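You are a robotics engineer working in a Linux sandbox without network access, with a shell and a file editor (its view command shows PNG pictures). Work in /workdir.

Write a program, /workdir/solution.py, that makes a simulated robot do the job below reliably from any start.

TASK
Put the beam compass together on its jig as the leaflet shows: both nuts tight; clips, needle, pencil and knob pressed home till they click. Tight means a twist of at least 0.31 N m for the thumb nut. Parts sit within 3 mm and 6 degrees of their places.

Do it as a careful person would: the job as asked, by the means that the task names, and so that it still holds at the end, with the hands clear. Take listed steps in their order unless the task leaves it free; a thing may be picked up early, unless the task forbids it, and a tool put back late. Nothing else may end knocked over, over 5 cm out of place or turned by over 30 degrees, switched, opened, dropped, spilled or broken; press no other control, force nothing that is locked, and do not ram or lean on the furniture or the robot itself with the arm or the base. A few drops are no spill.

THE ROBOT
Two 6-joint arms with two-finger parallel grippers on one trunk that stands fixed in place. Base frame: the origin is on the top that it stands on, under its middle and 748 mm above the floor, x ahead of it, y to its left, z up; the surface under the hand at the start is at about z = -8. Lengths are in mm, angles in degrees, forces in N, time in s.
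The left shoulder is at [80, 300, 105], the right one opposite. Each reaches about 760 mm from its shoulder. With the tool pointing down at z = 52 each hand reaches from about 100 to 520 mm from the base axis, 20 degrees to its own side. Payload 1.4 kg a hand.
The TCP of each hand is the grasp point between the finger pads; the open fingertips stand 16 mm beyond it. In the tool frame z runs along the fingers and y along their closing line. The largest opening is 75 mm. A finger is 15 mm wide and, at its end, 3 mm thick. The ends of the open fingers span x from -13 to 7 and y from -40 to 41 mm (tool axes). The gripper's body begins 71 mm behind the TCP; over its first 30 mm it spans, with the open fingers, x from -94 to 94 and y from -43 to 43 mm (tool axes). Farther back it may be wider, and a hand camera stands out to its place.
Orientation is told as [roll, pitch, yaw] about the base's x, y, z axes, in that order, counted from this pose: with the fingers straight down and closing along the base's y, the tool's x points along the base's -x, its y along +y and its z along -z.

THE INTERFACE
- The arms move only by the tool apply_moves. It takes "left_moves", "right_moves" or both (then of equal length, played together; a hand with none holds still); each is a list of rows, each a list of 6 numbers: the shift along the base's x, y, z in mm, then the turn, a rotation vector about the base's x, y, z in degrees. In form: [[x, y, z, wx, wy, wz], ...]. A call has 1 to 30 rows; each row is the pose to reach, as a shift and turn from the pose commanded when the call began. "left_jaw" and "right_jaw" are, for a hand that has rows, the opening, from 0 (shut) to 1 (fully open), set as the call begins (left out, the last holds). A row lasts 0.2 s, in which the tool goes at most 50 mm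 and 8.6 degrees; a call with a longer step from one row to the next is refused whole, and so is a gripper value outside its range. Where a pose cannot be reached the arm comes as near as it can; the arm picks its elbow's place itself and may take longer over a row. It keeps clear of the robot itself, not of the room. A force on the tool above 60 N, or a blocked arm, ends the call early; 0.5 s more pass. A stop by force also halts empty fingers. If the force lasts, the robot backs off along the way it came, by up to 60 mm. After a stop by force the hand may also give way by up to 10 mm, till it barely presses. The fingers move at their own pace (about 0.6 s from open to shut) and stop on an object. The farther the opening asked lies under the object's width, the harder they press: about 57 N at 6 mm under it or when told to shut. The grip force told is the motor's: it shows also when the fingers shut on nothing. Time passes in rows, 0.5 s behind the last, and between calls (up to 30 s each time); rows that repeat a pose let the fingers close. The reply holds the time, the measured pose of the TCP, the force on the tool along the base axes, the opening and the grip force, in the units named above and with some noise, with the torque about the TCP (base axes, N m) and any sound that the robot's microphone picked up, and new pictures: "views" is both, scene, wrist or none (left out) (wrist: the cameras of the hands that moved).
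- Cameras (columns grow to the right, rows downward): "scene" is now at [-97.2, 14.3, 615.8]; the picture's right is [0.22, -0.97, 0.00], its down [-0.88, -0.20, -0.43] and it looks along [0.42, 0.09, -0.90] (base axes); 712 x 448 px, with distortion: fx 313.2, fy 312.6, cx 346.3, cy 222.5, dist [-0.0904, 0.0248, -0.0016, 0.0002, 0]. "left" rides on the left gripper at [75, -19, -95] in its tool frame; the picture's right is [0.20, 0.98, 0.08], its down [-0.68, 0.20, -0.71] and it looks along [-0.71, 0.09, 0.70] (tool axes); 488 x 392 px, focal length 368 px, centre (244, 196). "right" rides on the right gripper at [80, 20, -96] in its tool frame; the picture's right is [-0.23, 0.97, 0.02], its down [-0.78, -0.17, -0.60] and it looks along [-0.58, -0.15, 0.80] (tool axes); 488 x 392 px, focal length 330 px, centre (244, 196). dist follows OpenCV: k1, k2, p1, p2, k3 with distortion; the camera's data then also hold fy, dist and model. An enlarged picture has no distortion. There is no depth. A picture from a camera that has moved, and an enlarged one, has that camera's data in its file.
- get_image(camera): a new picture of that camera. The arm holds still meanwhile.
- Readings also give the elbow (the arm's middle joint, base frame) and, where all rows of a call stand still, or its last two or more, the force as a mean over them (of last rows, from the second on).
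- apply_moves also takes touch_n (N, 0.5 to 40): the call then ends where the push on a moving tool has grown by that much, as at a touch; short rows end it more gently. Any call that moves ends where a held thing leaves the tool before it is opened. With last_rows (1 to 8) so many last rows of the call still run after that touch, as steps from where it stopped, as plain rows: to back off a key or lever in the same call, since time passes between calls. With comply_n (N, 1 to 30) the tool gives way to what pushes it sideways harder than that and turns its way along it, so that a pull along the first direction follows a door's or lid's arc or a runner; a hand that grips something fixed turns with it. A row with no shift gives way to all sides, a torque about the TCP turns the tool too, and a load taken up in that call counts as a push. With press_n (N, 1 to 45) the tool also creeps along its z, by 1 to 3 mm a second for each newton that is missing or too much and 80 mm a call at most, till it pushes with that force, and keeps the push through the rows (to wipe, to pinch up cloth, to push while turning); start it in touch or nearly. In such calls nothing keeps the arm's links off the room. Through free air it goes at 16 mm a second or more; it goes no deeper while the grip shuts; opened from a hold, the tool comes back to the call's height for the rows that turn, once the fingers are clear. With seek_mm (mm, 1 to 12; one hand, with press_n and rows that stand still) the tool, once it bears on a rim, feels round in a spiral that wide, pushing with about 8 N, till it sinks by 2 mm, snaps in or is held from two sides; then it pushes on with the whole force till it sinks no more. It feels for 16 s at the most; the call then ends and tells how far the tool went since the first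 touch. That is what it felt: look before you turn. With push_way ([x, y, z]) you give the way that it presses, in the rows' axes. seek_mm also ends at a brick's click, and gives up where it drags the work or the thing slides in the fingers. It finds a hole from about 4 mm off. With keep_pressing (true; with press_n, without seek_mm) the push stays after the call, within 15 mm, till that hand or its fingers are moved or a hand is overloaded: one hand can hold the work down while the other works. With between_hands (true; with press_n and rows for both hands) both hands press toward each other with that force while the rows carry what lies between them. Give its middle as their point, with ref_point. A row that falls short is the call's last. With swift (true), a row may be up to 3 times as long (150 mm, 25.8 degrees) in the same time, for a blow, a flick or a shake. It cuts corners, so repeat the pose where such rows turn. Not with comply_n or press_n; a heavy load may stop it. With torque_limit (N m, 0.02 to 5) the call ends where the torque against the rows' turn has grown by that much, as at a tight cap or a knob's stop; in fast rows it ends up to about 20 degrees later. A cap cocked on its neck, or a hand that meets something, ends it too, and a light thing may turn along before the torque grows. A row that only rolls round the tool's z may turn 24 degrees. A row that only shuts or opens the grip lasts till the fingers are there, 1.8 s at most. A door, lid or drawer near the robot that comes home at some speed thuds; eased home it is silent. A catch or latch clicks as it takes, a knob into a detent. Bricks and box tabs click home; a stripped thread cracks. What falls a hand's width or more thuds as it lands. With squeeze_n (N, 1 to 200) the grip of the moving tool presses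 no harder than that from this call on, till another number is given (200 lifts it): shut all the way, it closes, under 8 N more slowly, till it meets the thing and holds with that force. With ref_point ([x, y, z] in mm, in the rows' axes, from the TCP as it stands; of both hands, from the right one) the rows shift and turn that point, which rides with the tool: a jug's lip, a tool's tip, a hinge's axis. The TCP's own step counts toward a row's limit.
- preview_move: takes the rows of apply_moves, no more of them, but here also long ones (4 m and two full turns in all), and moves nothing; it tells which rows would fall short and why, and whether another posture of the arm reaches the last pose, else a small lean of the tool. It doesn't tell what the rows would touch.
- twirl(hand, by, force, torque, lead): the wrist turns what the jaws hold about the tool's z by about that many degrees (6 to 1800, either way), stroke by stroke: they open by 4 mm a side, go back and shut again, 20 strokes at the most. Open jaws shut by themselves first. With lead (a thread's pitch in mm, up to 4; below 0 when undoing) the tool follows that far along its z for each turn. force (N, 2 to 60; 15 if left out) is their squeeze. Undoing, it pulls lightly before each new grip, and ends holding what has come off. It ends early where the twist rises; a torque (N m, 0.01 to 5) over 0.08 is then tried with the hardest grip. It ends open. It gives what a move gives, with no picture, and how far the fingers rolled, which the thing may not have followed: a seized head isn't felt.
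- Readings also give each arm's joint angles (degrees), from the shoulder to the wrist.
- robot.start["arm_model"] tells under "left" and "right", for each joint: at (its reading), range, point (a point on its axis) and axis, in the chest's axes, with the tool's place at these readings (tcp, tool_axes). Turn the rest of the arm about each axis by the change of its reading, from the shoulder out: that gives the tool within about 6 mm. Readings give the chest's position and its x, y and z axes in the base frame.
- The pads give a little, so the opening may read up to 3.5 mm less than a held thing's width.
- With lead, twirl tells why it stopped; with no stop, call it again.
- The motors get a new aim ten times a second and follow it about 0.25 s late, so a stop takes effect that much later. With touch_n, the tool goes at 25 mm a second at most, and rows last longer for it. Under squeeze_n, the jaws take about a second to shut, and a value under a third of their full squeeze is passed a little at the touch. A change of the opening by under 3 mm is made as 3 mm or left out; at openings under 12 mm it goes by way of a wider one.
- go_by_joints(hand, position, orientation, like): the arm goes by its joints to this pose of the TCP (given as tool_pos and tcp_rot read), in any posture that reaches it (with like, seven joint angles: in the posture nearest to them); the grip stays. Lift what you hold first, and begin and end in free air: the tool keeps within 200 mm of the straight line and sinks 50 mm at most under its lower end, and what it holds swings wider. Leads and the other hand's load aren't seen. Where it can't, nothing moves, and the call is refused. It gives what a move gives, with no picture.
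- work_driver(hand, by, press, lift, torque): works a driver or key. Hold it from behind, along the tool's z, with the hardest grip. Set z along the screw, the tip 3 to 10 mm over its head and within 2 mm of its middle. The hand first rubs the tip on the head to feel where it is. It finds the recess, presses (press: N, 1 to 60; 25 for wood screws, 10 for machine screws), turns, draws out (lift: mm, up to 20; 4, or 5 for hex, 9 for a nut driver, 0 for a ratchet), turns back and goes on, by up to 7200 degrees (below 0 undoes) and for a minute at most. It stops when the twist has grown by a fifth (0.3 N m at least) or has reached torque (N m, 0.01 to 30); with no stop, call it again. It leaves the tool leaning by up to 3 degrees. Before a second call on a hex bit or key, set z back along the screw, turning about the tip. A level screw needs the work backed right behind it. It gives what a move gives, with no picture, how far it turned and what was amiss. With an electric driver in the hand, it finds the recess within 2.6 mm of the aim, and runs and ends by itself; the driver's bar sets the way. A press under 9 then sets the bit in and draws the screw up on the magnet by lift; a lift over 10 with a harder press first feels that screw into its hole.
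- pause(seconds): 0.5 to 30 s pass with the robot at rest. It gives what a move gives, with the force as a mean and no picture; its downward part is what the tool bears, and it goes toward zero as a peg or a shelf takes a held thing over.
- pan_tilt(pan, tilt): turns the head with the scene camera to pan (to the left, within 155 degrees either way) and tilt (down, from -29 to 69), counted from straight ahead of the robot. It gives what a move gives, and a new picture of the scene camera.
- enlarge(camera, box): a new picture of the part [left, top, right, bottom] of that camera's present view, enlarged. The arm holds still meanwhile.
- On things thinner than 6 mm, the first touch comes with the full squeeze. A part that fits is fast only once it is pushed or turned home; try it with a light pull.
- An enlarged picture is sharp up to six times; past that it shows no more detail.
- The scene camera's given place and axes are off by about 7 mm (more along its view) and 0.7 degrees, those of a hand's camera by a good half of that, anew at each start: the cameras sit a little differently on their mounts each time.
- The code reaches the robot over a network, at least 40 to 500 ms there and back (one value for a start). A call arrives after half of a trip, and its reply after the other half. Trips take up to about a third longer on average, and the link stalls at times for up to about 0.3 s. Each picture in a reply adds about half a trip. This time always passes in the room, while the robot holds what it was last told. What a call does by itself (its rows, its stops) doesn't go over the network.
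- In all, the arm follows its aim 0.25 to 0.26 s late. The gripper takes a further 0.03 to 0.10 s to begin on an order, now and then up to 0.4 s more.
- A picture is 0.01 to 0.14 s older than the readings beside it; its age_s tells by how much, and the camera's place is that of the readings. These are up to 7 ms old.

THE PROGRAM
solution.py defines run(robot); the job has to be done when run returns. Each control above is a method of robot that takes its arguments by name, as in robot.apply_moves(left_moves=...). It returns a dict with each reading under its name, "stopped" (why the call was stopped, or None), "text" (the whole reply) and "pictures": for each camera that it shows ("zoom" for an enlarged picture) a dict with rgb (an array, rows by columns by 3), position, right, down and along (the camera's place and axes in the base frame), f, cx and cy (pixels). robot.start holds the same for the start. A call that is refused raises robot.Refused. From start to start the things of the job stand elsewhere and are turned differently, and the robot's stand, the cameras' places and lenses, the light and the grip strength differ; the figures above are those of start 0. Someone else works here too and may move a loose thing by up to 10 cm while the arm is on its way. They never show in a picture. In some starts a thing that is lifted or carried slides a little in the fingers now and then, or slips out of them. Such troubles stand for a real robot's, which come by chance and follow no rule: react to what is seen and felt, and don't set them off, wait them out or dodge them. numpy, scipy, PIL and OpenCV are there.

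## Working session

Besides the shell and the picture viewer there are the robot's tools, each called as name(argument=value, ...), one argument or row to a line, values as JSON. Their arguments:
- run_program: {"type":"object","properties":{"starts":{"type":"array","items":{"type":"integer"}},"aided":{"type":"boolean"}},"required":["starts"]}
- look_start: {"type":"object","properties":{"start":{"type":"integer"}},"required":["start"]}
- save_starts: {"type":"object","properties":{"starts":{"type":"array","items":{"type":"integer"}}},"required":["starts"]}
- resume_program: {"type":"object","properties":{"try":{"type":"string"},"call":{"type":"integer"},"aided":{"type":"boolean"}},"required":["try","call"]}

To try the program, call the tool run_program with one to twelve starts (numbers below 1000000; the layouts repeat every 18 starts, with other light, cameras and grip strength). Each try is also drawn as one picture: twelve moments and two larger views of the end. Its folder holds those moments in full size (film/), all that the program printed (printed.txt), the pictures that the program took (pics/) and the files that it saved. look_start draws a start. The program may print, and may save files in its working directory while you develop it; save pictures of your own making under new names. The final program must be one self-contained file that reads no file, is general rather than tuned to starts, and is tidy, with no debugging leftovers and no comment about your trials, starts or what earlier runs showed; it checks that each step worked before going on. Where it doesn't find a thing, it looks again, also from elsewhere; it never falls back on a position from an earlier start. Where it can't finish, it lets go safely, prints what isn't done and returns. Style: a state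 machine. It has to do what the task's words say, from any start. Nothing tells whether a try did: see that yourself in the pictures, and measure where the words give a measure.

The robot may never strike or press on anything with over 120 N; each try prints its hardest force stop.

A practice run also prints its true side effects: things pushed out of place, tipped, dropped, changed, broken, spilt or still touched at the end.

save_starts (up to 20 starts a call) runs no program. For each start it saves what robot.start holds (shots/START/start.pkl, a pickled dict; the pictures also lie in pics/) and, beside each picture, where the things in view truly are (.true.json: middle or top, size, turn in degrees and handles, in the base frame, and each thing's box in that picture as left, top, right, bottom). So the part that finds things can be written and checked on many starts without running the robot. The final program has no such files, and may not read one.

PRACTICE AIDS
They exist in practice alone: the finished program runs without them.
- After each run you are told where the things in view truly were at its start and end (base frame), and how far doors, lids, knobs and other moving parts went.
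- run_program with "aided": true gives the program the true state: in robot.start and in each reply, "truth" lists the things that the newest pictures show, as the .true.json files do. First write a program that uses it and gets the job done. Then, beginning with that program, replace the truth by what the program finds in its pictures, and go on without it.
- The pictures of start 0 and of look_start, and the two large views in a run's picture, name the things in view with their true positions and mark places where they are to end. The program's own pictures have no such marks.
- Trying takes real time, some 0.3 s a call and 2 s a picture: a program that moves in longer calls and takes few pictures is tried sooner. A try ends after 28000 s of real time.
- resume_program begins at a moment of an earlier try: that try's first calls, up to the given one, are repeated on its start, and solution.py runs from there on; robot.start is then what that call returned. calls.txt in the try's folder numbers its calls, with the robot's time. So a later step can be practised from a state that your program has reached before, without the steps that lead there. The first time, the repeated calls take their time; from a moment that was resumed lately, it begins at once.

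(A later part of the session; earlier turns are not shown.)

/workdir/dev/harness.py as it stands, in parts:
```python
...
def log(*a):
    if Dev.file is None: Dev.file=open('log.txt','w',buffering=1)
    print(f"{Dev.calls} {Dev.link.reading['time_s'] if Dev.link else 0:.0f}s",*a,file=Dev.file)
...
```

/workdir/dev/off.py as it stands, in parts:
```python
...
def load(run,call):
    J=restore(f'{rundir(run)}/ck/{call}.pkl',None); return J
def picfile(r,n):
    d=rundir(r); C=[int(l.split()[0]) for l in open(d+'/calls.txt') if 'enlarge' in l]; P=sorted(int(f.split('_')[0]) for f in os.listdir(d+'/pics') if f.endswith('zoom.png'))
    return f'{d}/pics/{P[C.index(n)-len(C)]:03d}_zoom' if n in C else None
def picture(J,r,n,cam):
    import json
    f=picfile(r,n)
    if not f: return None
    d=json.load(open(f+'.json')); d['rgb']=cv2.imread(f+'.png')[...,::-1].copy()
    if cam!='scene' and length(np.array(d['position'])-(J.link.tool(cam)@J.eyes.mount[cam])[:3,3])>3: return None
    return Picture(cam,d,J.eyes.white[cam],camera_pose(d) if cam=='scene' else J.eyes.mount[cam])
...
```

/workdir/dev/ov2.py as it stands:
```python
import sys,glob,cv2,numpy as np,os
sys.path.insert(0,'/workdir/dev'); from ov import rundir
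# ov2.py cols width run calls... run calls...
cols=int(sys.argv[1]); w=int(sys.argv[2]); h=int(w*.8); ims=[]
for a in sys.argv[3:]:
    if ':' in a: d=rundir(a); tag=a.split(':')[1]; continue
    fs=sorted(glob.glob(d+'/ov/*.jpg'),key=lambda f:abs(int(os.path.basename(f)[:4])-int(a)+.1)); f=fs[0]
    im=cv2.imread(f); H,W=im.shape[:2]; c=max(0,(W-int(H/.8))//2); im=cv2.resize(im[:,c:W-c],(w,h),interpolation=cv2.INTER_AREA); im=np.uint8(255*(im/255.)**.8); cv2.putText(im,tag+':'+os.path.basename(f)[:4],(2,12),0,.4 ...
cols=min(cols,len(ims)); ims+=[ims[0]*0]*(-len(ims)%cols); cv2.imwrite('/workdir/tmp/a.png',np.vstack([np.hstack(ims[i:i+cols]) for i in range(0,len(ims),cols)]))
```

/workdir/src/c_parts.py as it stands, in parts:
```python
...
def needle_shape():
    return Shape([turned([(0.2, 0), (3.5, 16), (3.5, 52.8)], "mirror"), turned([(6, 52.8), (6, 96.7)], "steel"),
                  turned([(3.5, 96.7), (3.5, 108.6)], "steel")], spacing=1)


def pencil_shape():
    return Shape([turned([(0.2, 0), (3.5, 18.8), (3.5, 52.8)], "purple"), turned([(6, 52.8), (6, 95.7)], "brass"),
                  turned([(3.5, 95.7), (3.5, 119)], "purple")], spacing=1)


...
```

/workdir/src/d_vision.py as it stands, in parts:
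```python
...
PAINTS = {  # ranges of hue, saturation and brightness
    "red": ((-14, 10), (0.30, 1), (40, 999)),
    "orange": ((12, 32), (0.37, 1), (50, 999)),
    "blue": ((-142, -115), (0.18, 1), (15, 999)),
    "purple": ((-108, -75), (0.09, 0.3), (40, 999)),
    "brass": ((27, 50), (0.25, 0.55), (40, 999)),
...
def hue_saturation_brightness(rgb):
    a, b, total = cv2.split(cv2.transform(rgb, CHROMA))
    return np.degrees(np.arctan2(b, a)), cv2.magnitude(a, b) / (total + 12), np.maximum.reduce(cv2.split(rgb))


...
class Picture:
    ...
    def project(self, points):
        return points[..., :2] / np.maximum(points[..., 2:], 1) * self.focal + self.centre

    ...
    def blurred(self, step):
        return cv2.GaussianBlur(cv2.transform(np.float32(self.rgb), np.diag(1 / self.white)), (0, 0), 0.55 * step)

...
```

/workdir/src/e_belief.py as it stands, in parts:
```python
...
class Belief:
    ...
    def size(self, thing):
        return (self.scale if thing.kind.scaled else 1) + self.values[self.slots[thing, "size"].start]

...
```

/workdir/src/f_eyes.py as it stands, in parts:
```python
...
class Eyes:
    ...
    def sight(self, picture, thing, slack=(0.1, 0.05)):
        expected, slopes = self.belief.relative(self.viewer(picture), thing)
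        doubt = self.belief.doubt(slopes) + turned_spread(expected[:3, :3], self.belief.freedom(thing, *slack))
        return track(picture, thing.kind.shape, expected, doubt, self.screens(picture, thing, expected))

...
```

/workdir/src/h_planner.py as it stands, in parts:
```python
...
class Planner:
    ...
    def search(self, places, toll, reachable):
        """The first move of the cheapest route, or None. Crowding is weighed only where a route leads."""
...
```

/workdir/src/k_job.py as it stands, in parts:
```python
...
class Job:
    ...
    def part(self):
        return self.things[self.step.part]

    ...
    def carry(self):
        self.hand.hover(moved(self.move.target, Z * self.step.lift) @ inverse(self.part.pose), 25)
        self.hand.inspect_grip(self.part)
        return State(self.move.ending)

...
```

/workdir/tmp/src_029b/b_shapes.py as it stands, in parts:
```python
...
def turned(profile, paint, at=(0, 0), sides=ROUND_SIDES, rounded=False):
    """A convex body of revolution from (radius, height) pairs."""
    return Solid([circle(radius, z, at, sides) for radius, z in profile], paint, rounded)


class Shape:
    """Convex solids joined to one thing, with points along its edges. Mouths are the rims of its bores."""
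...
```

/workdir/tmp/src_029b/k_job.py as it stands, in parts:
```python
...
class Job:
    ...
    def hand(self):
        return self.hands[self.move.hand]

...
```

View /workdir/tmp/a.png

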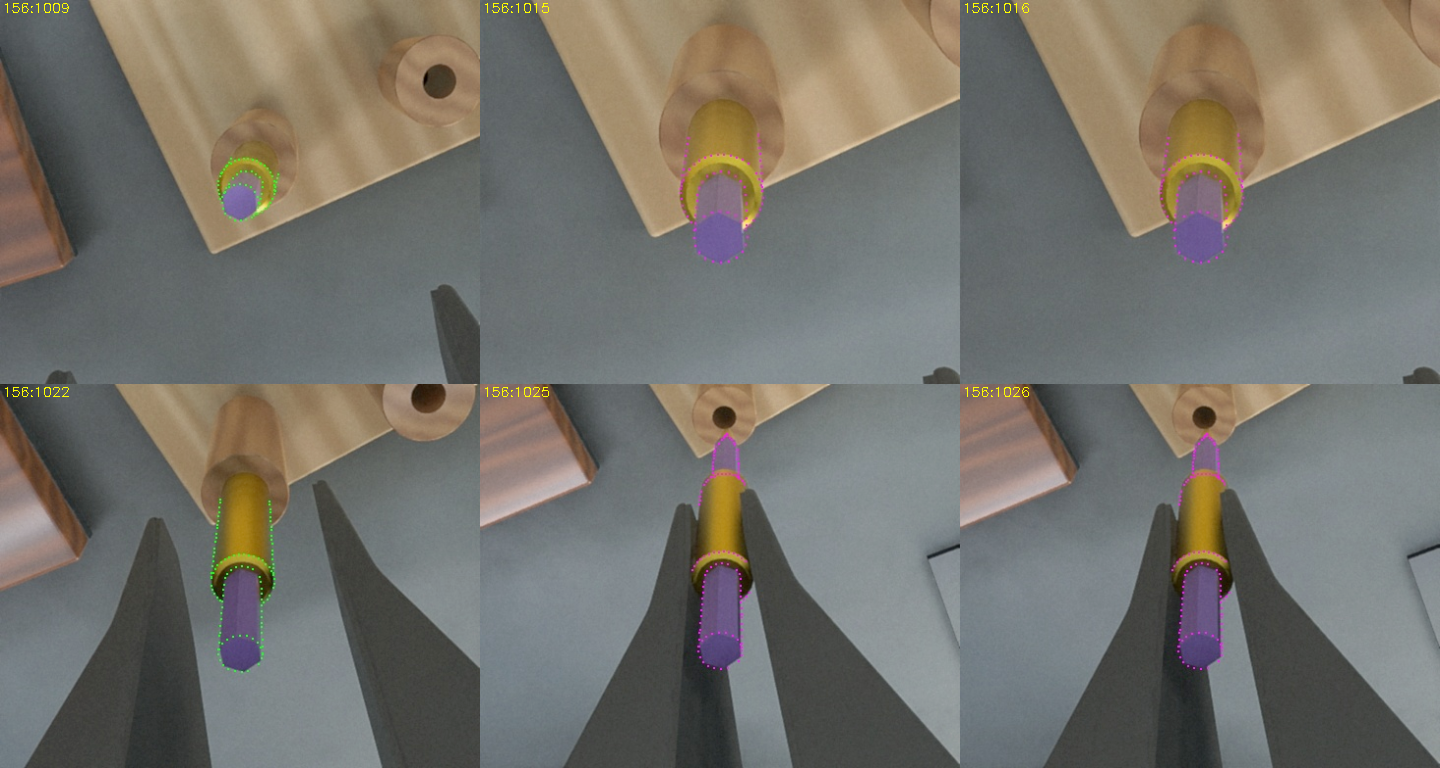

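```bash
cd /workdir && cat exp/dims2.py; cat src/b_shapes.py | head -70; cat > exp/v1.py <<'E'
exec(open('/workdir/dev/off.py').read())
ims=[]
for a in sys.argv[1:]:
    r,n=a.split('@'); f=picfile(r,int(n)); im=cv2.imread(f+'.png'); print(im.shape); ims.append(cv2.resize(im,(640,514)))
cv2.imwrite('/workdir/tmp/a.png',np.hstack(ims))
E
grep -n "see.* pencil [TFN]" runs/042_start152/log.txt | cut -c1-110 | head -40
```

```text
__name__='x'; exec(open('/workdir/exp/dims.py').read().replace("exec(open('/workdir/dev/off.py').read())","__name__='__main__'; exec(open('/workdir/dev/off.py').read())").replace("if __name__=='__main__':","if 0:"))
def rad(v,z0=-9,z1=999,at=(0,0)):
    def g(p):
        q=(p-(*at,0))*(1,1,0); return unit(q)*((np.abs(np.linalg.norm(q,axis=1)-v)<.02*v+.02)&(p[:,2]>=z0-.01)&(p[:,2]<=z1+.01))[:,None]
    return g
zz=lambda *v:{f'z{a}':plane(2,a) for a in v}
K={'clip':{'x7':plane(0,7),'x6.8':plane(0,6.6),'y7.8':plane(1,7.8),'y3.26':plane(1,3.26),**zz(10.1,19.8)},
 'nut':{'r9.33':rad(9.33),**zz(14)},
 'knob':{'r9':rad(9,0,12.9),'r4.7':rad(4.7),**zz(16.1,24.2,27.8)},
 'needle cpu':{'r3.4':rad(3.4,16,53),'r3.35':rad(3.35,96),**zz(52.8,108.6)},
 'pencil cpu':{'r3.34':rad(3.34,18,53),'r3.35':rad(3.35,95),**zz(52.8,119)},
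 '(needle|pencil) head':{'r8.9':rad(8.9,21.5),'r7.85':rad(7.85,54),'y3.28':plane(1,3.28),'y12':plane(1,12),'r8.92':rad(8.92,at=(0,-30.1)),'r4.7':rad(4.7,at=(0,-30.1)),'sock':lambda p:-Y*(np.hypot(p[:,0],p[:,1]+30.1)<9.2)[:,None],**zz(0,55)},
 'beam':{'y3':plane(1,3),'x104.5':plane(0,104.5),**zz(11.75,16)}}
for name,G in K.items():
  if sys.argv[1:] and name[:4] not in sys.argv[1:]: continue
  print(name,'depth% fat',*G)
  for tag in('take','insert'):
    out=[];sds=[]
    for d in sorted(glob.glob('/workdir/runs/041*')):
        r='041:'+d[-3:]; cs=[int(l.split()[0]) for l in open(d+'/log.txt') if re.search(f'CHECKPOINT {tag} {name}',l)][:2]
        for c in cs:
          try:
            J=load(r,c); pic=next(filter(None,(picture(J,r,c-k,J.hand.name) for k in range(8))),None)
            x,sd,M,s=dims(J,pic,J.part,G); out.append(np.r_[x[:3]@unit(M[:3,3])/length(M[:3,3])*100,x[6:]]); sds.append(sd[7:])
          except Exception as e: pass
    print(' ',tag,len(out),np.median(out,0),'iqr',np.subtract(*np.percentile(out,(75,25),axis=0)),'sd',np.median(sds,0))


# --------------------------------------------------------------------------- shapes

ROUND_SIDES = 20


class Solid:
    """A convex body, lofted through rings of corners. Of a rounded one only the contour shows."""

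    def __init__(self, rings, paint, rounded=False):
        rings = np.asarray(rings, float)
        self.rings, self.paint, self.rounded = rings, paint, rounded
        self.corners = rings.reshape(-1, 3)
        following = np.roll(rings, -1, axis=1)
        middle = self.corners.mean(axis=0)
        sides = unit(np.cross(following[1:] - rings[:-1], rings[1:] - following[:-1]))
        sides *= np.sign(np.sum(sides * (rings[:-1] - middle), axis=-1, keepdims=True))
        caps = unit([np.cross(rings[k], following[k]).sum(axis=0) for k in (0, -1)])
        caps *= np.sign(np.sum(caps * (rings[[0, -1], 0] - middle), axis=-1, keepdims=True))
        self.normals = np.vstack([sides.reshape(-1, 3), caps])
        self.offsets = (self.corners @ self.normals.T).max(axis=0)
        bands = np.concatenate([np.broadcast_to(caps[0], sides[:1].shape), sides,
                                np.broadcast_to(caps[1], sides[:1].shape)])
        around = np.stack([rings, following, bands[:-1], bands[1:]], axis=-2)
        along = np.stack([rings[:-1], rings[1:], sides, np.roll(sides, 1, axis=1)], axis=-2)
        self.edges = np.vstack([around.reshape(-1, 4, 3), along.reshape(-1, 4, 3)])
        low, high = self.corners.min(axis=0), self.corners.max(axis=0)
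        self.middle, self.half = np.float32((low + high) / 2), np.float32((high - low) / 2)

    def mirrored(self, axis):
        return Solid(self.rings * (1 - 2 * axis), self.paint, self.rounded)

    def distance(self, points):
        """Distance from the box or, for a body of revolution, the cylinder around the solid."""
        x, y, z = (np.abs(points[:, k] - self.middle[k]) for k in range(3))
        if self.rings.shape[1] >= ROUND_SIDES:
            gaps = np.array([np.hypot(x, y) - self.half[0], z - self.half[2]])
        else:
            gaps = np.array([x, y, z]) - self.half[:, None]
        return np.linalg.norm(np.maximum(gaps, 0), axis=0) + np.minimum(gaps.max(axis=0), 0)


def rectangle(xs, ys, z):
    (x0, x1), (y0, y1) = [(-v, v) if np.isscalar(v) else v for v in (xs, ys)]
    return [(x0, y0, z), (x1, y0, z), (x1, y1, z), (x0, y1, z)]


def circle(radius, z, at=(0, 0), sides=ROUND_SIDES):
    angles = np.arange(sides) * 2 * np.pi / sides
    radius *= 1 + (np.pi / sides) ** 2 / 3
    return np.c_[at[0] + radius * np.cos(angles), at[1] + radius * np.sin(angles), np.full(sides, z)]


def box(xs, ys, zs, paint):
    return Solid([rectangle(xs, ys, z) for z in zs], paint)


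def turned(profile, paint, at=(0, 0), sides=ROUND_SIDES, rounded=False):
    """A convex body of revolution from (radius, height) pairs."""
    return Solid([circle(radius, z, at, sides) for radius, z in profile], paint, rounded)


class Shape:
    """Convex solids joined to one thing, with points along its edges. Mouths are the rims of its bores."""

    def __init__(self, solids, mouths=(), spacing=1.5, most_per_edge=300):
        self.solids, self.spacing = solids, spacing
        self.corners = np.vstack([solid.corners for solid in solids])
        self.low, self.high = self.corners.min(axis=0), self.corners.max(axis=0)
13:29 27s    see scene pencil True [0.82 e0.83 b0.84 c0.95 sh0.62 su0] d 0.5mm 0.3deg
185:204 270s    see right pencil None  d 0.0mm 0.0deg
192:210 274s    see right pencil None  d 0.0mm 0.0deg
1216:944 1374s    see right pencil True [0.84 e0.84 b0.85 c0.99 sh0.63 su1] d 2.4mm 0.3deg
1223:950 1377s    see right pencil True [0.84 e0.85 b0.86 c0.98 sh0.64 su0] d 0.9mm 0.1deg
1354:1039 1519s    see scene pencil True [0.79 e0.83 b0.83 c0.94 sh0.63 su5] d 1.3mm 1.7deg
1356:1045 1524s    see right pencil True [0.79 e0.82 b0.83 c0.93 sh0.73 su4] d 1.3mm 0.8deg
1362:1051 1528s    see right pencil True [0.79 e0.82 b0.82 c0.93 sh0.73 su1] d 0.3mm 0.7deg
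1363:1053 1531s    see right pencil True [0.81 e0.84 b0.86 c0.91 sh0.72 su1] d 0.7mm 0.2deg
1366:1055 1536s    see right pencil True [0.71 e0.78 b0.82 c0.76 sh0.70 su1] d 0.9mm 0.2deg
1369:1058 1542s    see right pencil True [0.58 e0.69 b0.79 c0.61 sh0.77 su1] [0.57 e0.68 b0.76 c0.60 sh0.78 su
1372:1061 1547s    see right pencil True [0.65 e0.75 b0.84 c0.68 sh0.77 su1] [0.65 e0.74 b0.83 c0.70 sh0.78 su
1376:1062 1547s    see right pencil True [0.65 e0.74 b0.84 c0.70 sh0.77 su0] [0.65 e0.74 b0.75 c0.76 sh0.77 su
1379:1063 1547s    see scene pencil True [0.60 e0.70 b0.76 c0.67 sh0.39 su2] [0.69 e0.79 b0.90 c0.69 sh0.40 su
1382:1065 1550s    see scene pencil True [0.63 e0.74 b0.85 c0.66 sh0.40 su3] [0.63 e0.75 b0.85 c0.63 sh0.40 su
1385:1066 1550s    see right pencil True [0.64 e0.73 b0.82 c0.70 sh0.77 su2] [0.64 e0.74 b0.83 c0.70 sh0.77 su
1390:1068 1553s    see right pencil True [0.65 e0.75 b0.84 c0.67 sh0.77 su1] [0.65 e0.75 b0.84 c0.68 sh0.77 su
1396:1070 1556s    see right pencil True [0.68 e0.77 b0.85 c0.73 sh0.72 su1] d 0.3mm 0.4deg
1400:1072 1559s    see right pencil True [0.71 e0.79 b0.85 c0.76 sh0.69 su1] d 0.3mm 0.5deg
1403:1074 1561s    see right pencil True [0.73 e0.79 b0.85 c0.79 sh0.61 su0] d 0.3mm 0.4deg
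1406:1076 1565s    see right pencil False [0.49 e0.59 b0.71 c0.57 sh0.62 su0] [0.54 e0.62 b0.67 c0.68 sh0.62 s
1410:1079 1570s    see right pencil True [0.66 e0.74 b0.82 c0.77 sh0.86 su3] [0.65 e0.73 b0.80 c0.76 sh0.86 su
1413:1080 1570s    see scene pencil False [0.44 e0.63 b0.80 c0.25 sh0.42 su0] [0.44 e0.64 b0.81 c0.25 sh0.42 s
1419:1084 1582s    see left pencil True [0.57 e0.67 b0.79 c0.66 sh0.63 su1] [0.57 e0.66 b0.78 c0.67 sh0.64 su0
1443:1097 1600s    see right pencil True [0.60 e0.68 b0.72 c0.70 sh1.00 su1] [0.58 e0.67 b0.71 c0.69 sh1.00 su
1444:1099 1604s    see right pencil True [0.58 e0.67 b0.70 c0.69 sh1.00 su0] [0.51 e0.61 b0.66 c0.61 sh0.88 su
1447:1101 1609s    see right pencil True [0.51 e0.58 b0.62 c0.70 sh0.94 su1] [0.49 e0.58 b0.62 c0.63 sh0.77 su
1470:1123 1640s    see right pencil False [0.47 e0.56 b0.61 c0.59 sh0.79 su1] [0.49 e0.58 b0.64 c0.60 sh0.78 s
1473:1124 1640s    see scene pencil None  d 0.0mm 0.0deg
1563:1183 1744s    see right pencil True [0.91 e0.92 b0.92 c1.00 sh0.19 su3] d 1.5mm 0.4deg
1660:1235 1806s    see left pencil True [0.63 e0.73 b0.83 c0.70 sh0.68 su3] [0.61 e0.69 b0.75 c0.72 sh0.66 su1
1695:1249 1817s    see right pencil True [0.54 e0.61 b0.69 c0.73 sh0.79 su1] [0.55 e0.62 b0.71 c0.72 sh0.79 su
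```

```bash
cd /workdir && python3 dev/ov2.py 4 400 042:152 950 1053 1058 1063 1076 1084 1101 1123
```

```text
(no output)
```

View /workdir/tmp/a.png

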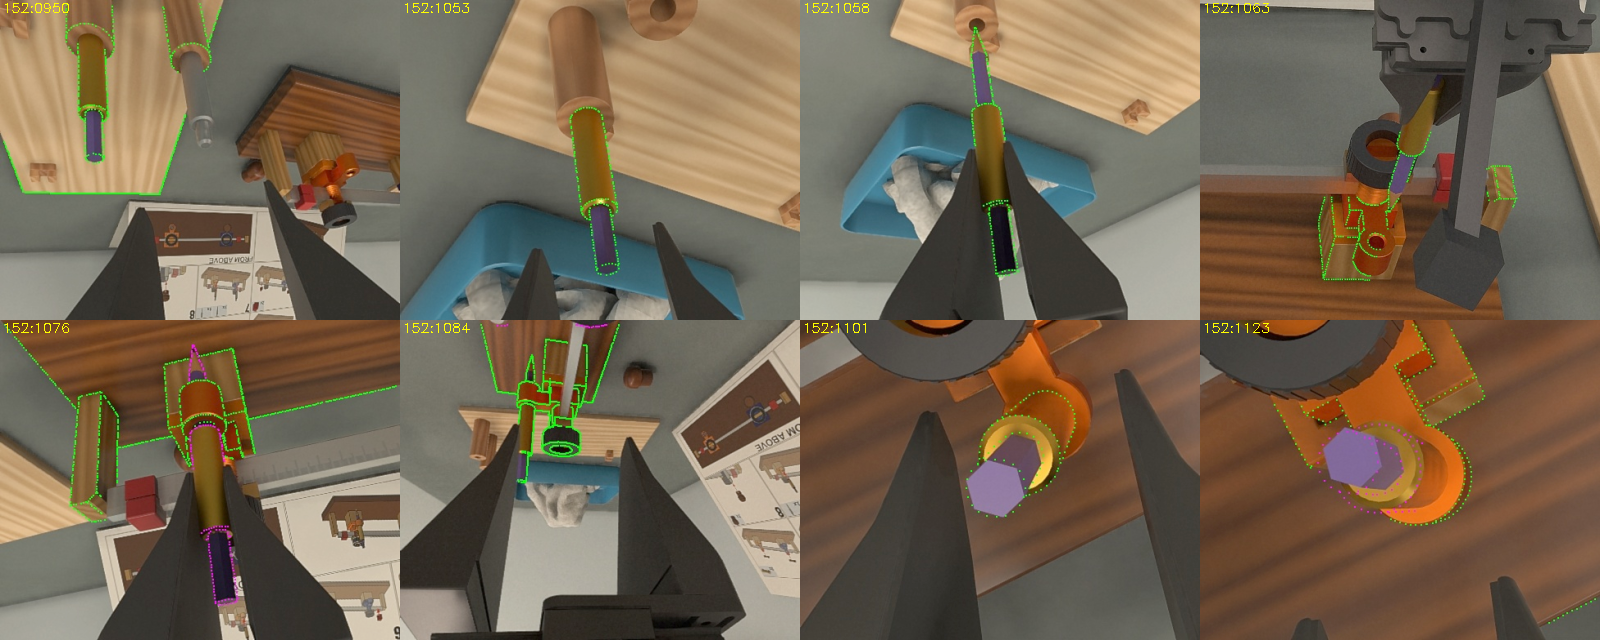

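```bash
cd /workdir && cat exp/dims.py; grep -n "see.* needle [TFN]" runs/042_start152/log.txt | cut -c1-90 | head -14
cat > exp/v1.py <<'E'
exec(open('/workdir/dev/off.py').read())
ims=[]
for a in sys.argv[1:]:
    r,n=a.split('@'); f=picfile(r,int(n)); im=cv2.imread(f+'.png'); H,W=im.shape[:2]; im=im[:,W//4:3*W//4]; ims.append(cv2.resize(np.uint8(255*(im/255)**.7),(500,800)))
cv2.imwrite('/workdir/tmp/a.png',np.hstack(ims))
E
python3 exp/v1.py 042:152@1053 042:152@1058 042:152@955
```

```text
exec(open('/workdir/dev/off.py').read())
import json
def dims(J,pic,t,groups,scr=True):
    s=J.eyes.sight(pic,t,(2,2)); M=s.pose
    screens=[(a,b,0.1) for a,b,c in J.eyes.screens(pic,t,M)]
    o=Outline(pic,t.kind.shape,M,screens,900); off,w,su=o.steps_across(pic,5); loc=carry(inverse(M),o.points)
    S=pic.slopes(o.points,o.normals,M[:3,3]); cols=[np.sum(S[:,:3]*(g(loc)@M[:3,:3].T),1) for g in groups.values()]
    A=np.c_[S,o.contour,np.array(cols).T]; x=np.zeros(A.shape[1]); pr=np.diag([1e-3]*3+[0.1]*3+[3]+[1]*len(cols))
    for wd in(2,1.5,1.2,1,.8,.8):
        near=w*np.exp(-.5*((off-(A@x)[:,None])/wd)**2); aim=np.average(off,axis=1,weights=near+1e-12); W=A.T*backing(near); H=W@A+pr; x=np.linalg.solve(H,W@aim)
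    return x,np.sqrt(np.diag(np.linalg.inv(H))),M,s
def plane(ax,v): return lambda p:np.eye(3)[ax]*((np.abs(np.abs(p[:,ax])-v)<.02)*np.where(p[:,ax]<0,-1,1))[:,None]
if __name__=='__main__':
  G={'a':plane(0,9.16),'w':plane(1,2.95),'W':plane(1,7.05),'H':plane(2,8)}
  for tag in('take pad','insert pad'):
    out=[]
    for d in sorted(glob.glob('/workdir/runs/041*')):
        r='041:'+d[-3:]; cs=[int(l.split()[0]) for l in open(d+'/log.txt') if 'CHECKPOINT '+tag in l][:2]
        for c in cs:
            J=load(r,c); pic=picture(J,r,c,J.hand.name) or next(filter(None,(picture(J,r,c-k,J.hand.name) for k in range(1,8))),None)
            if pic is None: continue
            x,sd,M,s=dims(J,pic,J.part,G); out.append(np.r_[x[:3]@unit(M[:3,3])/length(M[:3,3])*100,x[6:]]); print(r,c,round(J.belief.scale,2),out[-1],sd[7:])
    print(tag,'median',np.median(out,0))
16:31 27s    see scene needle True [0.84 e0.88 b0.89 c0.90 sh0.59 su0] d 0.1mm 0.4deg
1214:939 1368s    see scene needle True [0.18 e0.82 b0.86 c0.73 sh0.72 su186] [0.85 e0.89 
1217:945 1374s    see right needle True [0.64 e0.68 b0.69 c0.91 sh0.60 su5] [0.66 e0.69 b0
1224:951 1377s    see right needle True [0.68 e0.72 b0.73 c0.91 sh0.61 su2] d 0.6mm 1.3deg
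1225:953 1381s    see right needle True [0.69 e0.71 b0.71 c0.96 sh0.59 su3] d 1.0mm 0.5deg
1228:955 1386s    see right needle True [0.79 e0.81 b0.81 c0.96 sh0.59 su2] d 1.0mm 0.2deg
1231:958 1391s    see right needle True [0.61 e0.64 b0.65 c0.92 sh0.75 su1] [0.58 e0.61 b0
1234:961 1398s    see right needle True [0.68 e0.71 b0.72 c0.91 sh0.75 su2] d 1.0mm 1.2deg
1238:962 1398s    see right needle True [0.66 e0.69 b0.70 c0.90 sh0.75 su0] d 0.2mm 0.1deg
1241:963 1398s    see scene needle True [0.51 e0.56 b0.56 c0.94 sh0.45 su10] [0.66 e0.68 b
1244:965 1402s    see scene needle True [0.71 e0.75 b0.76 c0.91 sh0.47 su5] d 0.9mm 0.8deg
1247:966 1402s    see right needle True [0.52 e0.57 b0.58 c0.93 sh0.76 su12] [0.68 e0.70 b
1251:968 1404s    see right needle True [0.68 e0.70 b0.71 c0.91 sh0.76 su1] d 0.3mm 0.5deg
1257:970 1407s    see right needle True [0.67 e0.70 b0.71 c0.89 sh0.70 su0] d 0.1mm 1.0deg
```

View /workdir/tmp/a.png

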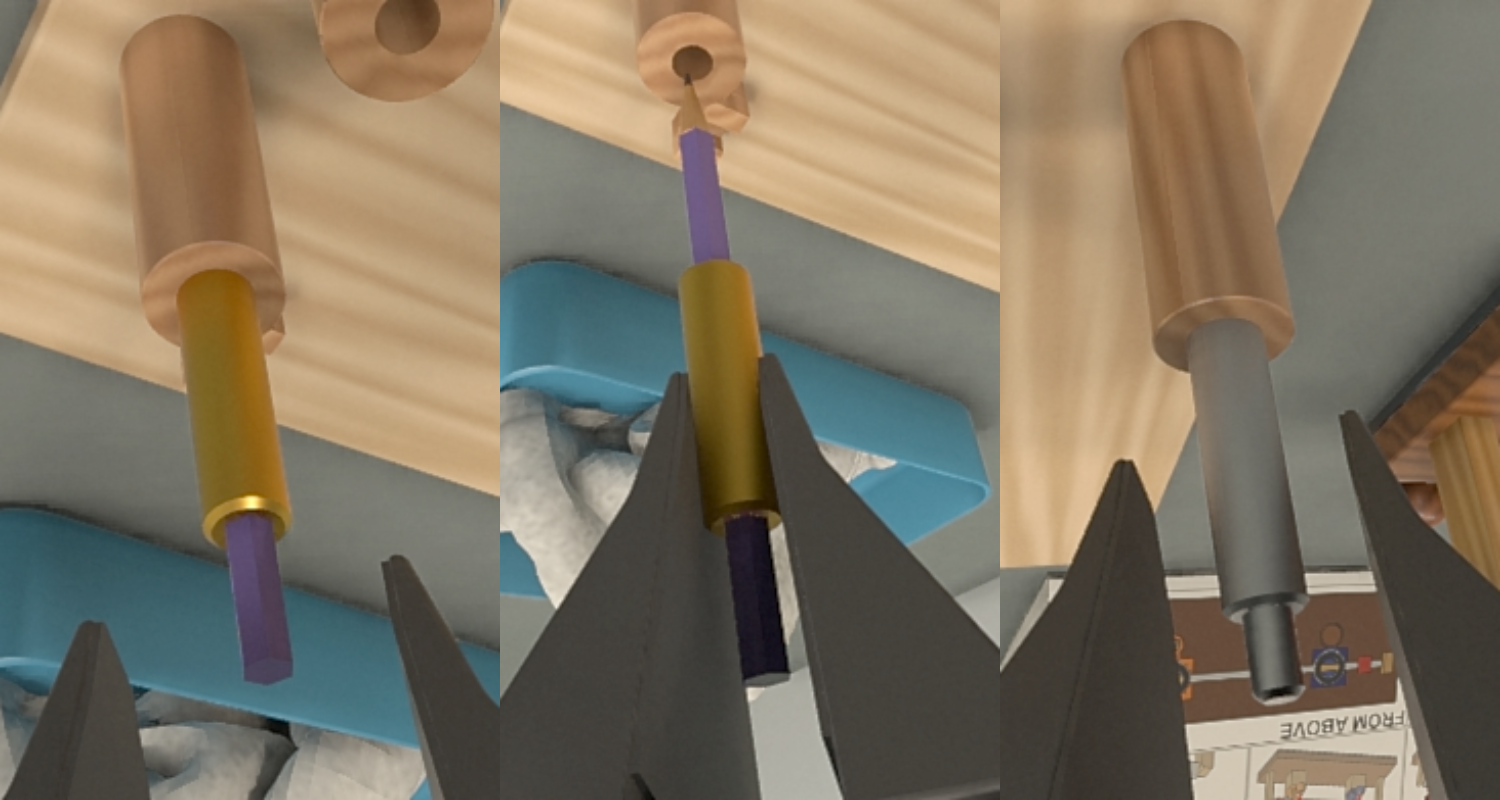

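```bash
cd /workdir && cat > exp/pin1.py <<'E'
exec(open('/workdir/dev/off.py').read())
import json,pickle
np.set_printoptions(precision=2,suppress=True,linewidth=200)
cases=[]
for d in sorted(glob.glob('/workdir/runs/04[12]*')):
    r=d[-12:-9]+':'+d[-3:]
    if not os.path.exists(d+'/pics') or not os.listdir(d+'/pics'): continue
    for l in open(d+'/log.txt'):
        m=re.search(r'CHECKPOINT (take|insert|recover) (needle|pencil) cpu',l)
        if not m: continue
        c=int(l.split()[0])
        try:
            J=load(r,c); k=next(k for k in range(8) if picture(J,r,c-k,J.hand.name))
        except Exception as e: continue
        if not J.part.located: continue
        pic=picture(J,r,c-k,J.hand.name); s=J.eyes.sight(pic,J.part,(1,1))
        if s is None or s.score<.35: continue
        cases.append((r,c,k,m.group(1),m.group(2)))
        out=[]
        if m.group(2)=='pencil':
            for z in (10,35,65,110):
                p=pic.project(carry(s.pose,Z*z)); 
                if 0<p[0]<pic.size[0]-1 and 0<p[1]<pic.size[1]-1: out.append(np.array(hue_saturation_brightness(pic.blurred(2)[int(p[1]):int(p[1])+1,int(p[0]):int(p[0])+1])).ravel()*(1,100,1))
        print(r,c,m.group(1),m.group(2),'sc %.3f op %.1f score %.2f e%.2f b%.2f c%.2f'%(J.belief.scale,J.hand.arm.opening,s.score,s.edges,s.bare_edges,s.colour),*[np.int32(o) for o in out])
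pickle.dump(cases,open('/workdir/exp/pincases.pkl','wb'))
E
python3 exp/pin1.py | sort -k4,4 -k3,3 | cut -c1-150
```

```text
041:147 1494 insert needle sc 0.964 op 10.4 score 0.68 e0.70 b0.71 c0.94
041:150 969 insert needle sc 1.048 op 11.5 score 0.75 e0.77 b0.77 c0.95
041:151 1340 insert needle sc 0.944 op 10.1 score 0.65 e0.67 b0.67 c0.95
042:148 927 insert needle sc 0.961 op 10.3 score 0.68 e0.71 b0.72 c0.90
042:149 157 insert needle sc 0.955 op 10.3 score 0.67 e0.68 b0.69 c0.96
042:152 961 insert needle sc 1.049 op 11.5 score 0.68 e0.71 b0.72 c0.91
042:153 126 insert needle sc 0.997 op 10.6 score 0.70 e0.72 b0.72 c0.93
042:153 919 insert needle sc 0.998 op 10.9 score 0.75 e0.76 b0.76 c0.97
042:156 119 insert needle sc 0.931 op 10.1 score 0.73 e0.73 b0.73 c1.00
042:156 921 insert needle sc 0.933 op 10.1 score 0.73 e0.75 b0.75 c0.95
042:158 155 insert needle sc 0.928 op 9.9 score 0.71 e0.74 b0.75 c0.90
042:154 1291 recover needle sc 0.928 op 75.1 score 0.76 e0.77 b0.77 c1.00
042:154 1391 recover needle sc 0.928 op 30.9 score 0.72 e0.73 b0.73 c0.98
042:154 1407 recover needle sc 0.928 op 74.8 score 0.76 e0.77 b0.77 c1.00
042:154 1554 recover needle sc 0.928 op 49.6 score 0.47 e0.51 b0.52 c0.86
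042:154 1702 recover needle sc 0.928 op 50.0 score 0.60 e0.85 b0.92 c0.27
041:147 1479 take needle sc 0.964 op 50.3 score 0.82 e0.82 b0.82 c1.00
041:150 955 take needle sc 1.048 op 50.0 score 0.81 e0.85 b0.86 c0.90
041:151 1323 take needle sc 0.944 op 50.3 score 0.60 e0.61 b0.62 c0.96
042:148 912 take needle sc 0.961 op 50.6 score 0.78 e0.79 b0.80 c0.96
042:149 143 take needle sc 0.955 op 50.1 score 0.83 e0.83 b0.83 c0.99
042:152 947 take needle sc 1.049 op 50.0 score 0.65 e0.67 b0.68 c0.90
042:153 112 take needle sc 0.998 op 49.9 score 0.79 e0.82 b0.83 c0.90
042:153 899 take needle sc 0.998 op 50.2 score 0.81 e0.88 b0.89 c0.83
042:154 1383 take needle sc 0.928 op 50.0 score 0.61 e0.62 b0.62 c1.00
042:156 105 take needle sc 0.931 op 49.9 score 0.70 e0.73 b0.74 c0.92
042:156 901 take needle sc 0.933 op 49.9 score 0.75 e0.83 b0.86 c0.76
042:158 129 take needle sc 0.927 op 50.0 score 0.86 e0.90 b0.91 c0.89
041:147 1594 insert pencil sc 0.964 op 10.4 score 0.52 e0.62 b0.72 c0.59 [-29   8  64] [11 16 66] [38 30 61] [-90   9  68]
041:150 1071 insert pencil sc 1.047 op 11.5 score 0.71 e0.79 b0.90 c0.74 [ 22  21 154] [-99  14 123] [ 35  28 121] [-93   7  15]
041:151 1438 insert pencil sc 0.944 op 10.1 score 0.69 e0.78 b0.85 c0.74 [ 28  25 125] [-102   17  104] [42 34 77] [-101   11   55]
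042:148 1020 insert pencil sc 0.961 op 10.3 score 0.56 e0.68 b0.79 c0.58 [27 24 96] [-88  13  73] [41 29 71] [-76  13  19]
042:152 1061 insert pencil sc 1.048 op 11.5 score 0.65 e0.74 b0.84 c0.69 [ 28  28 129] [-92  14  94] [40 36 93] [-98  14  30]
042:153 1034 insert pencil sc 0.998 op 10.9 score 0.64 e0.74 b0.86 c0.66 [ 29  23 136] [-101   18  116] [ 42  31 107] [-54   6   2]
042:154 135 insert pencil sc 0.926 op 9.9 score 0.73 e0.81 b0.90 c0.76 [ 28  28 153] [-88  16 129] [41 34 91] [-87  14  97]
042:154 167 insert pencil sc 0.926 op 9.9 score 0.62 e0.73 b0.83 c0.63 [ 28  29 134] [-89  15 110] [42 33 87] [-92  13  54]
042:149 122 recover pencil sc 0.956 op 10.0 score 0.49 e0.57 b0.66 c0.66 [ 27  27 101] [-89  16  83] [39 31 74] [-95  11  44]
042:154 161 recover pencil sc 0.926 op 9.9 score 0.79 e0.85 b0.90 c0.84 [ 28  27 133] [-82  14  93] [42 33 92] [-86  14  92]
042:156 1026 recover pencil sc 0.932 op 10.1 score 0.46 e0.57 b0.71 c0.51 [ 22  20 141] [-44  10 110] [ 37  44 175] [-80  12 105]
042:156 1033 recover pencil sc 0.932 op 10.1 score 0.69 e0.76 b0.83 c0.76 [ 16  17 104] [-13  11 117] [ 37  44 164] [-72  12  98]
042:156 1040 recover pencil sc 0.932 op 10.1 score 0.65 e0.74 b0.84 c0.69 [ 20  17 128] [-14  10 118] [ 36  44 158] [-75  12 100]
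042:156 1081 recover pencil sc 0.933 op 50.2 score 0.67 e0.74 b0.81 c0.79 [ 32  25 235] [-85  13 182] [ 44  34 201] [-81  15 147]
042:156 1139 recover pencil sc 0.933 op 50.2 score 0.70 e0.79 b0.88 c0.74 [ 32  26 223] [-85  12 174] [ 44  34 188] [-81  15 137]
042:156 1198 recover pencil sc 0.934 op 50.2 score 0.72 e0.80 b0.88 c0.76 [ 32  25 239] [-84  13 187] [ 44  35 196] [-81  15 148]
041:147 1575 take pencil sc 0.964 op 50.0 score 0.56 e0.62 b0.69 c0.75 [ 39  18 126] [38 27 95] [ 41  28 102] [-97  10 101]
041:150 1055 take pencil sc 1.047 op 50.3 score 0.85 e0.87 b0.89 c0.92 [ 30  35 134] [-91  10  76]
041:151 1424 take pencil sc 0.944 op 49.9 score 0.81 e0.84 b0.86 c0.89 [42 34 90] [-102   17  116]
042:148 1002 take pencil sc 0.961 op 49.9 score 0.67 e0.77 b0.77 c0.69 [40 29 80] [-93  12  70]
042:149 103 take pencil sc 0.958 op 49.9 score 0.67 e0.76 b0.85 c0.71 [-73  11  71] [ 35  33 106] [-90  15  88]
042:152 1047 take pencil sc 1.048 op 49.7 score 0.80 e0.83 b0.83 c0.93 [ 25  25 119] [ 24  24 107] [ 38  39 101] [-94  14  88]
042:153 1018 take pencil sc 0.998 op 49.9 score 0.88 e0.91 b0.93 c0.94 [ 38  39 105] [-98  17  86]
042:154 117 take pencil sc 0.928 op 50.0 score 0.78 e0.82 b0.82 c0.88 [ 30  28 137] [ 30  27 129] [33 43 98] [-85  15  91]
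042:156 1011 take pencil sc 0.932 op 49.9 score 0.58 e0.67 b0.78 c0.69 [ 34  30 120] [ 42  33 155] [ 39  29 126] [-88  14 143]
```

```bash
cd /workdir && sed -n 70,129p src/b_shapes.py; cat > exp/pin2.py <<'E'
exec(open('/workdir/dev/off.py').read())
import json,pickle
np.set_printoptions(precision=2,suppress=True,linewidth=200)
cases=[c for c in pickle.load(open('/workdir/exp/pincases.pkl','rb')) if c[:2] not in (('042:154',1554),('042:154',1702))]
D=[(load(r,c),r,c-k,n) for r,c,k,t,n in cases]; D=[(J,picture(J,r,c,J.hand.name),n) for J,r,c,n in D]
def ev(name,shape,tag):
    S=[]
    for J,pic,n in D:
        if n!=name: continue
        J.part.kind.shape=shape; s=J.eyes.sight(pic,J.part,(1,1)); S.append((s.score,s.bare_edges,s.colour))
    S=np.array(S); print(name,tag,S.mean(0),np.sort(S[:,0])[:5])
def needle(c=1.1,c2=.8,top=96.7,end=108.6,lo=52.8,cb=0,r=6,cone=16,rounded=False):
    return Shape([turned([(0.2, 0), (3.5, cone), (3.5, lo)], "mirror"), turned(([(r-cb,lo)] if cb else [])+[(r, lo+cb), (r, top-c)]+([(r-c,top)] if c else []), "steel",rounded=rounded),
                  turned([(3.5, top), (3.5, end-c2)]+([(3.5-c2,end)] if c2 else []), "steel",rounded=rounded)], spacing=1)
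def pencil(c=1.1,top=96.7,lo=52.8,cb=0,r=6,rp=3.5,end=119,cone=18.8,rounded=False):
    return Shape([turned([(0.2, 0), (rp, cone)], "pine"),turned([(rp, cone), (rp, lo)], "purple"), turned(([(r-cb,lo)] if cb else [])+[(r, lo+cb), (r, top-c)]+([(r-c,top)] if c else []), "brass",rounded=rounded),
                  turned([(rp, top), (rp, end)], "purple",rounded=rounded)], spacing=1)
ev('needle',needle_shape(),'old'); ev('pencil',pencil_shape(),'old')
PAINTS['purple']=((-108,-70),(0.09,.3),(15,999))
for kw in ({},{'c':.7},{'c':1.5},{'c2':0},{'c2':1.2},{'top':96},{'top':97.5},{'cb':.7},{'r':5.8},{'cone':18.8},{'cone':14},{'rounded':True},{'end':109.5}): ev('needle',needle(**kw),kw)
for kw in ({},{'c':.7},{'c':1.5},{'top':96},{'top':97.5},{'cb':.7},{'r':5.8},{'rp':3.35},{'cone':16},{'rounded':True},{'end':120},{'end':118}): ev('pencil',pencil(**kw),kw)
E
python3 exp/pin2.py
```

```text
        self.low, self.high = self.corners.min(axis=0), self.corners.max(axis=0)
        self.middle, self.radius = (self.low + self.high) / 2, length(self.high - self.low) / 2
        self.normals = np.vstack([solid.normals for solid in solids]).astype(np.float32)
        self.offsets = np.concatenate([solid.offsets for solid in solids]).astype(np.float32)
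        self.starts = np.cumsum([0] + [len(solid.offsets) for solid in solids[:-1]])
        groups = [solid.edges for solid in solids]
        groups += [np.stack(np.broadcast_arrays(ring, np.roll(ring, -1, axis=0), facing, facing), axis=1)
                   for ring, facing in mouths]
        edges = np.vstack(groups)
        owner = np.repeat(np.arange(len(groups)), [len(group) for group in groups])
        counts = np.int32(np.clip(np.linalg.norm(edges[:, 1] - edges[:, 0], axis=1) / spacing + 0.5, 1, most_per_edge))
        share = np.concatenate([(np.arange(n) + 0.5) / n for n in counts])[:, None]
        start, end, face_a, face_b = np.repeat(edges, counts, axis=0).transpose(1, 0, 2)
        points = start + share * (end - start)
        keep = self.exposed(points, face_a, face_b)
        self.points, self.tangents = points[keep], unit(end - start)[keep]
        self.face_a, self.face_b, owner = face_a[keep], face_b[keep], np.repeat(owner, counts)[keep]
        self.level_a, self.level_b = (np.sum(face * self.points, axis=1) for face in (self.face_a, self.face_b))
        self.sharp = (np.sum(self.face_a * self.face_b, axis=1) < 0.87) | (owner >= len(solids))
        self.sharp &= ~np.isin(owner, [k for k, solid in enumerate(solids) if solid.rounded])
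        self.paints = np.array([solid.paint for solid in solids] + [solids[0].paint] * len(mouths))[owner]

    def exposed(self, points, face_a, face_b):
        """Edge points that are neither buried in the shape nor on a flat seam between two solids."""
        keep = self.clearance(points) > -0.02
        open_side = np.zeros(len(points), bool)
        for face, other in ((face_a, face_b), (face_b, face_a)):
            across = other - face * np.sum(face * other, axis=1, keepdims=True)
            onward = unit(across) * (np.linalg.norm(across, axis=1, keepdims=True) > 1e-6)
            open_side |= self.clearance(points - 0.1 * onward + 0.1 * face) > 0
            keep &= ~((self.clearance(points + 0.3 * onward - 0.02 * face) < 0)
                      & (self.clearance(points + 0.3 * onward + 0.02 * face) > 0) & onward.any(axis=1))
        return keep & open_side

    def clearance(self, points):
        """A lower bound of each point's distance from the shape, below zero inside it."""
        heights = self.normals @ np.asarray(points, np.float32).T - self.offsets[:, None]
        return np.min([part.max(axis=0) for part in np.split(heights, self.starts[1:])], axis=0)

    def hides(self, eye, points, grown=-0.1):
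        """Whether the shape, grown by so much, stands between the eye and each point."""
        room = (self.offsets + grown - self.normals @ eye).astype(np.float32)[:, None]
        slope = self.normals @ (points - eye).astype(np.float32).T
        slope[slope == 0] = 1e-9
        cut = room / slope
        enter, leave = np.where(slope < 0, cut, 0), np.where(slope > 0, cut, 1)
        hidden = np.zeros(len(points), bool)
        for a, b in zip(self.starts, np.r_[self.starts[1:], len(room)]):
            hidden |= enter[a:b].max(axis=0) < np.minimum(leave[a:b].min(axis=0), 1)
        return hidden

    def edges_facing(self, eye):
        """Indices of the edge points that face the eye, and which of them lie on a contour."""
        front_a, front_b = self.face_a @ eye > self.level_a, self.face_b @ eye > self.level_b
        index = np.flatnonzero((front_a != front_b) | (front_a & self.sharp))
        return index, (front_a != front_b)[index]


def thinned(items, most):
    return items if len(items) <= most else items[np.linspace(0, len(items) - 1, most).astype(int)]
needle old [0.73 0.76 0.94] [0.6  0.61 0.65 0.65 0.67]
pencil old [0.68 0.83 0.74] [0.46 0.49 0.52 0.56 0.56]
needle {} [0.71 0.73 0.94] [0.57 0.62 0.64 0.64 0.65]
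needle {'c': 0.7} [0.69 0.71 0.94] [0.53 0.57 0.6  0.6  0.62]
needle {'c': 1.5} [0.67 0.7  0.94] [0.53 0.57 0.57 0.58 0.59]
needle {'c2': 0} [0.7  0.73 0.94] [0.56 0.6  0.6  0.61 0.64]
needle {'c2': 1.2} [0.73 0.76 0.94] [0.61 0.62 0.64 0.66 0.67]
needle {'top': 96} [0.67 0.7  0.94] [0.54 0.55 0.57 0.6  0.6 ]
needle {'top': 97.5} [0.7  0.72 0.94] [0.55 0.61 0.62 0.62 0.63]
needle {'cb': 0.7} [0.68 0.71 0.94] [0.55 0.59 0.61 0.62 0.63]
needle {'r': 5.8} [0.66 0.69 0.94] [0.5  0.53 0.56 0.59 0.6 ]
needle {'cone': 18.8} [0.71 0.74 0.94] [0.56 0.62 0.65 0.65 0.66]
needle {'cone': 14} [0.7  0.73 0.94] [0.58 0.61 0.64 0.64 0.66]
needle {'rounded': True} [0.74 0.77 0.93] [0.58 0.6  0.64 0.66 0.66]
needle {'end': 109.5} [0.68 0.7  0.94] [0.54 0.59 0.59 0.59 0.6 ]
pencil {} [0.77 0.84 0.85] [0.57 0.6  0.61 0.62 0.66]
pencil {'c': 0.7} [0.74 0.81 0.86] [0.54 0.54 0.56 0.56 0.58]
pencil {'c': 1.5} [0.74 0.81 0.85] [0.52 0.54 0.54 0.57 0.66]
pencil {'top': 96} [0.72 0.8  0.84] [0.53 0.53 0.58 0.6  0.63]
pencil {'top': 97.5} [0.76 0.84 0.86] [0.59 0.62 0.63 0.63 0.64]
pencil {'cb': 0.7} [0.74 0.82 0.85] [0.53 0.56 0.62 0.62 0.65]
pencil {'r': 5.8} [0.72 0.8  0.82] [0.49 0.49 0.53 0.55 0.57]
pencil {'rp': 3.35} [0.77 0.85 0.87] [0.59 0.6  0.64 0.64 0.65]
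pencil {'cone': 16} [0.74 0.81 0.85] [0.54 0.56 0.61 0.63 0.64]
pencil {'rounded': True} [0.77 0.86 0.84] [0.55 0.55 0.57 0.62 0.66]
pencil {'end': 120} [0.73 0.81 0.83] [0.53 0.56 0.58 0.62 0.63]
pencil {'end': 118} [0.76 0.83 0.86] [0.59 0.6  0.62 0.62 0.62]
```

```bash
cd /workdir && sed -i '/^ev(.needle.,needle_shape/,$d' exp/pin2.py && cat >> exp/pin2.py <<'E'
PAINTS['purple']=((-108,-70),(0.09,.3),(15,999))
def sc(name,shape):
    S=[]
    for J,pic,n in D:
        if n==name: J.part.kind.shape=shape; S.append(J.eyes.sight(pic,J.part,(1,1)).score)
    return np.mean(S),np.sort(S)[:4]
name=sys.argv[1]; f={'needle':needle,'pencil':pencil}[name]
P=dict(c=1.1,top=97,lo=52.8,r=6,**(dict(c2=1.2,end=108.6,cone=18) if name=='needle' else dict(rp=3.4,end=118.5,cone=18.8)))
st=dict(c=.2,top=.4,lo=.6,r=.1,c2=.25,end=.5,cone=1.5,rp=.1)
best=sc(name,f(**P))
for it in range(3):
    for k in P:
        for s in (1,-1):
            Q={**P,k:round(P[k]+s*st[k],2)}; b=sc(name,f(**Q))
            if b[0]>best[0]+.001: P,best=Q,b; break
    print(P,best,flush=True)
E
(python3 exp/pin2.py needle & python3 exp/pin2.py pencil; wait)
```

```text
{'c': 1.1, 'top': 96.6, 'lo': 52.2, 'r': 6, 'c2': 1.2, 'end': 108.6, 'cone': 19.5} (np.float64(0.7523456839942262), array([0.62, 0.62, 0.68, 0.7 ]))
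{'c': 1.1, 'top': 96.6, 'lo': 52.8, 'r': 6, 'rp': 3.4, 'end': 118.5, 'cone': 18.8} (np.float64(0.7752437483113642), array([0.6 , 0.61, 0.64, 0.65]))
{'c': 1.1, 'top': 96.6, 'lo': 52.8, 'r': 6, 'rp': 3.4, 'end': 118.5, 'cone': 18.8} (np.float64(0.7752437483113642), array([0.6 , 0.61, 0.64, 0.65]))
{'c': 0.9, 'top': 96.6, 'lo': 52.2, 'r': 6, 'c2': 1.2, 'end': 108.6, 'cone': 19.5} (np.float64(0.7544179895630685), array([0.63, 0.63, 0.68, 0.69]))
{'c': 1.1, 'top': 96.6, 'lo': 52.8, 'r': 6, 'rp': 3.4, 'end': 118.5, 'cone': 18.8} (np.float64(0.7752437483113642), array([0.6 , 0.61, 0.64, 0.65]))
{'c': 0.9, 'top': 96.6, 'lo': 52.2, 'r': 6, 'c2': 1.2, 'end': 108.6, 'cone': 19.5} (np.float64(0.7544179895630685), array([0.63, 0.63, 0.68, 0.69]))
```

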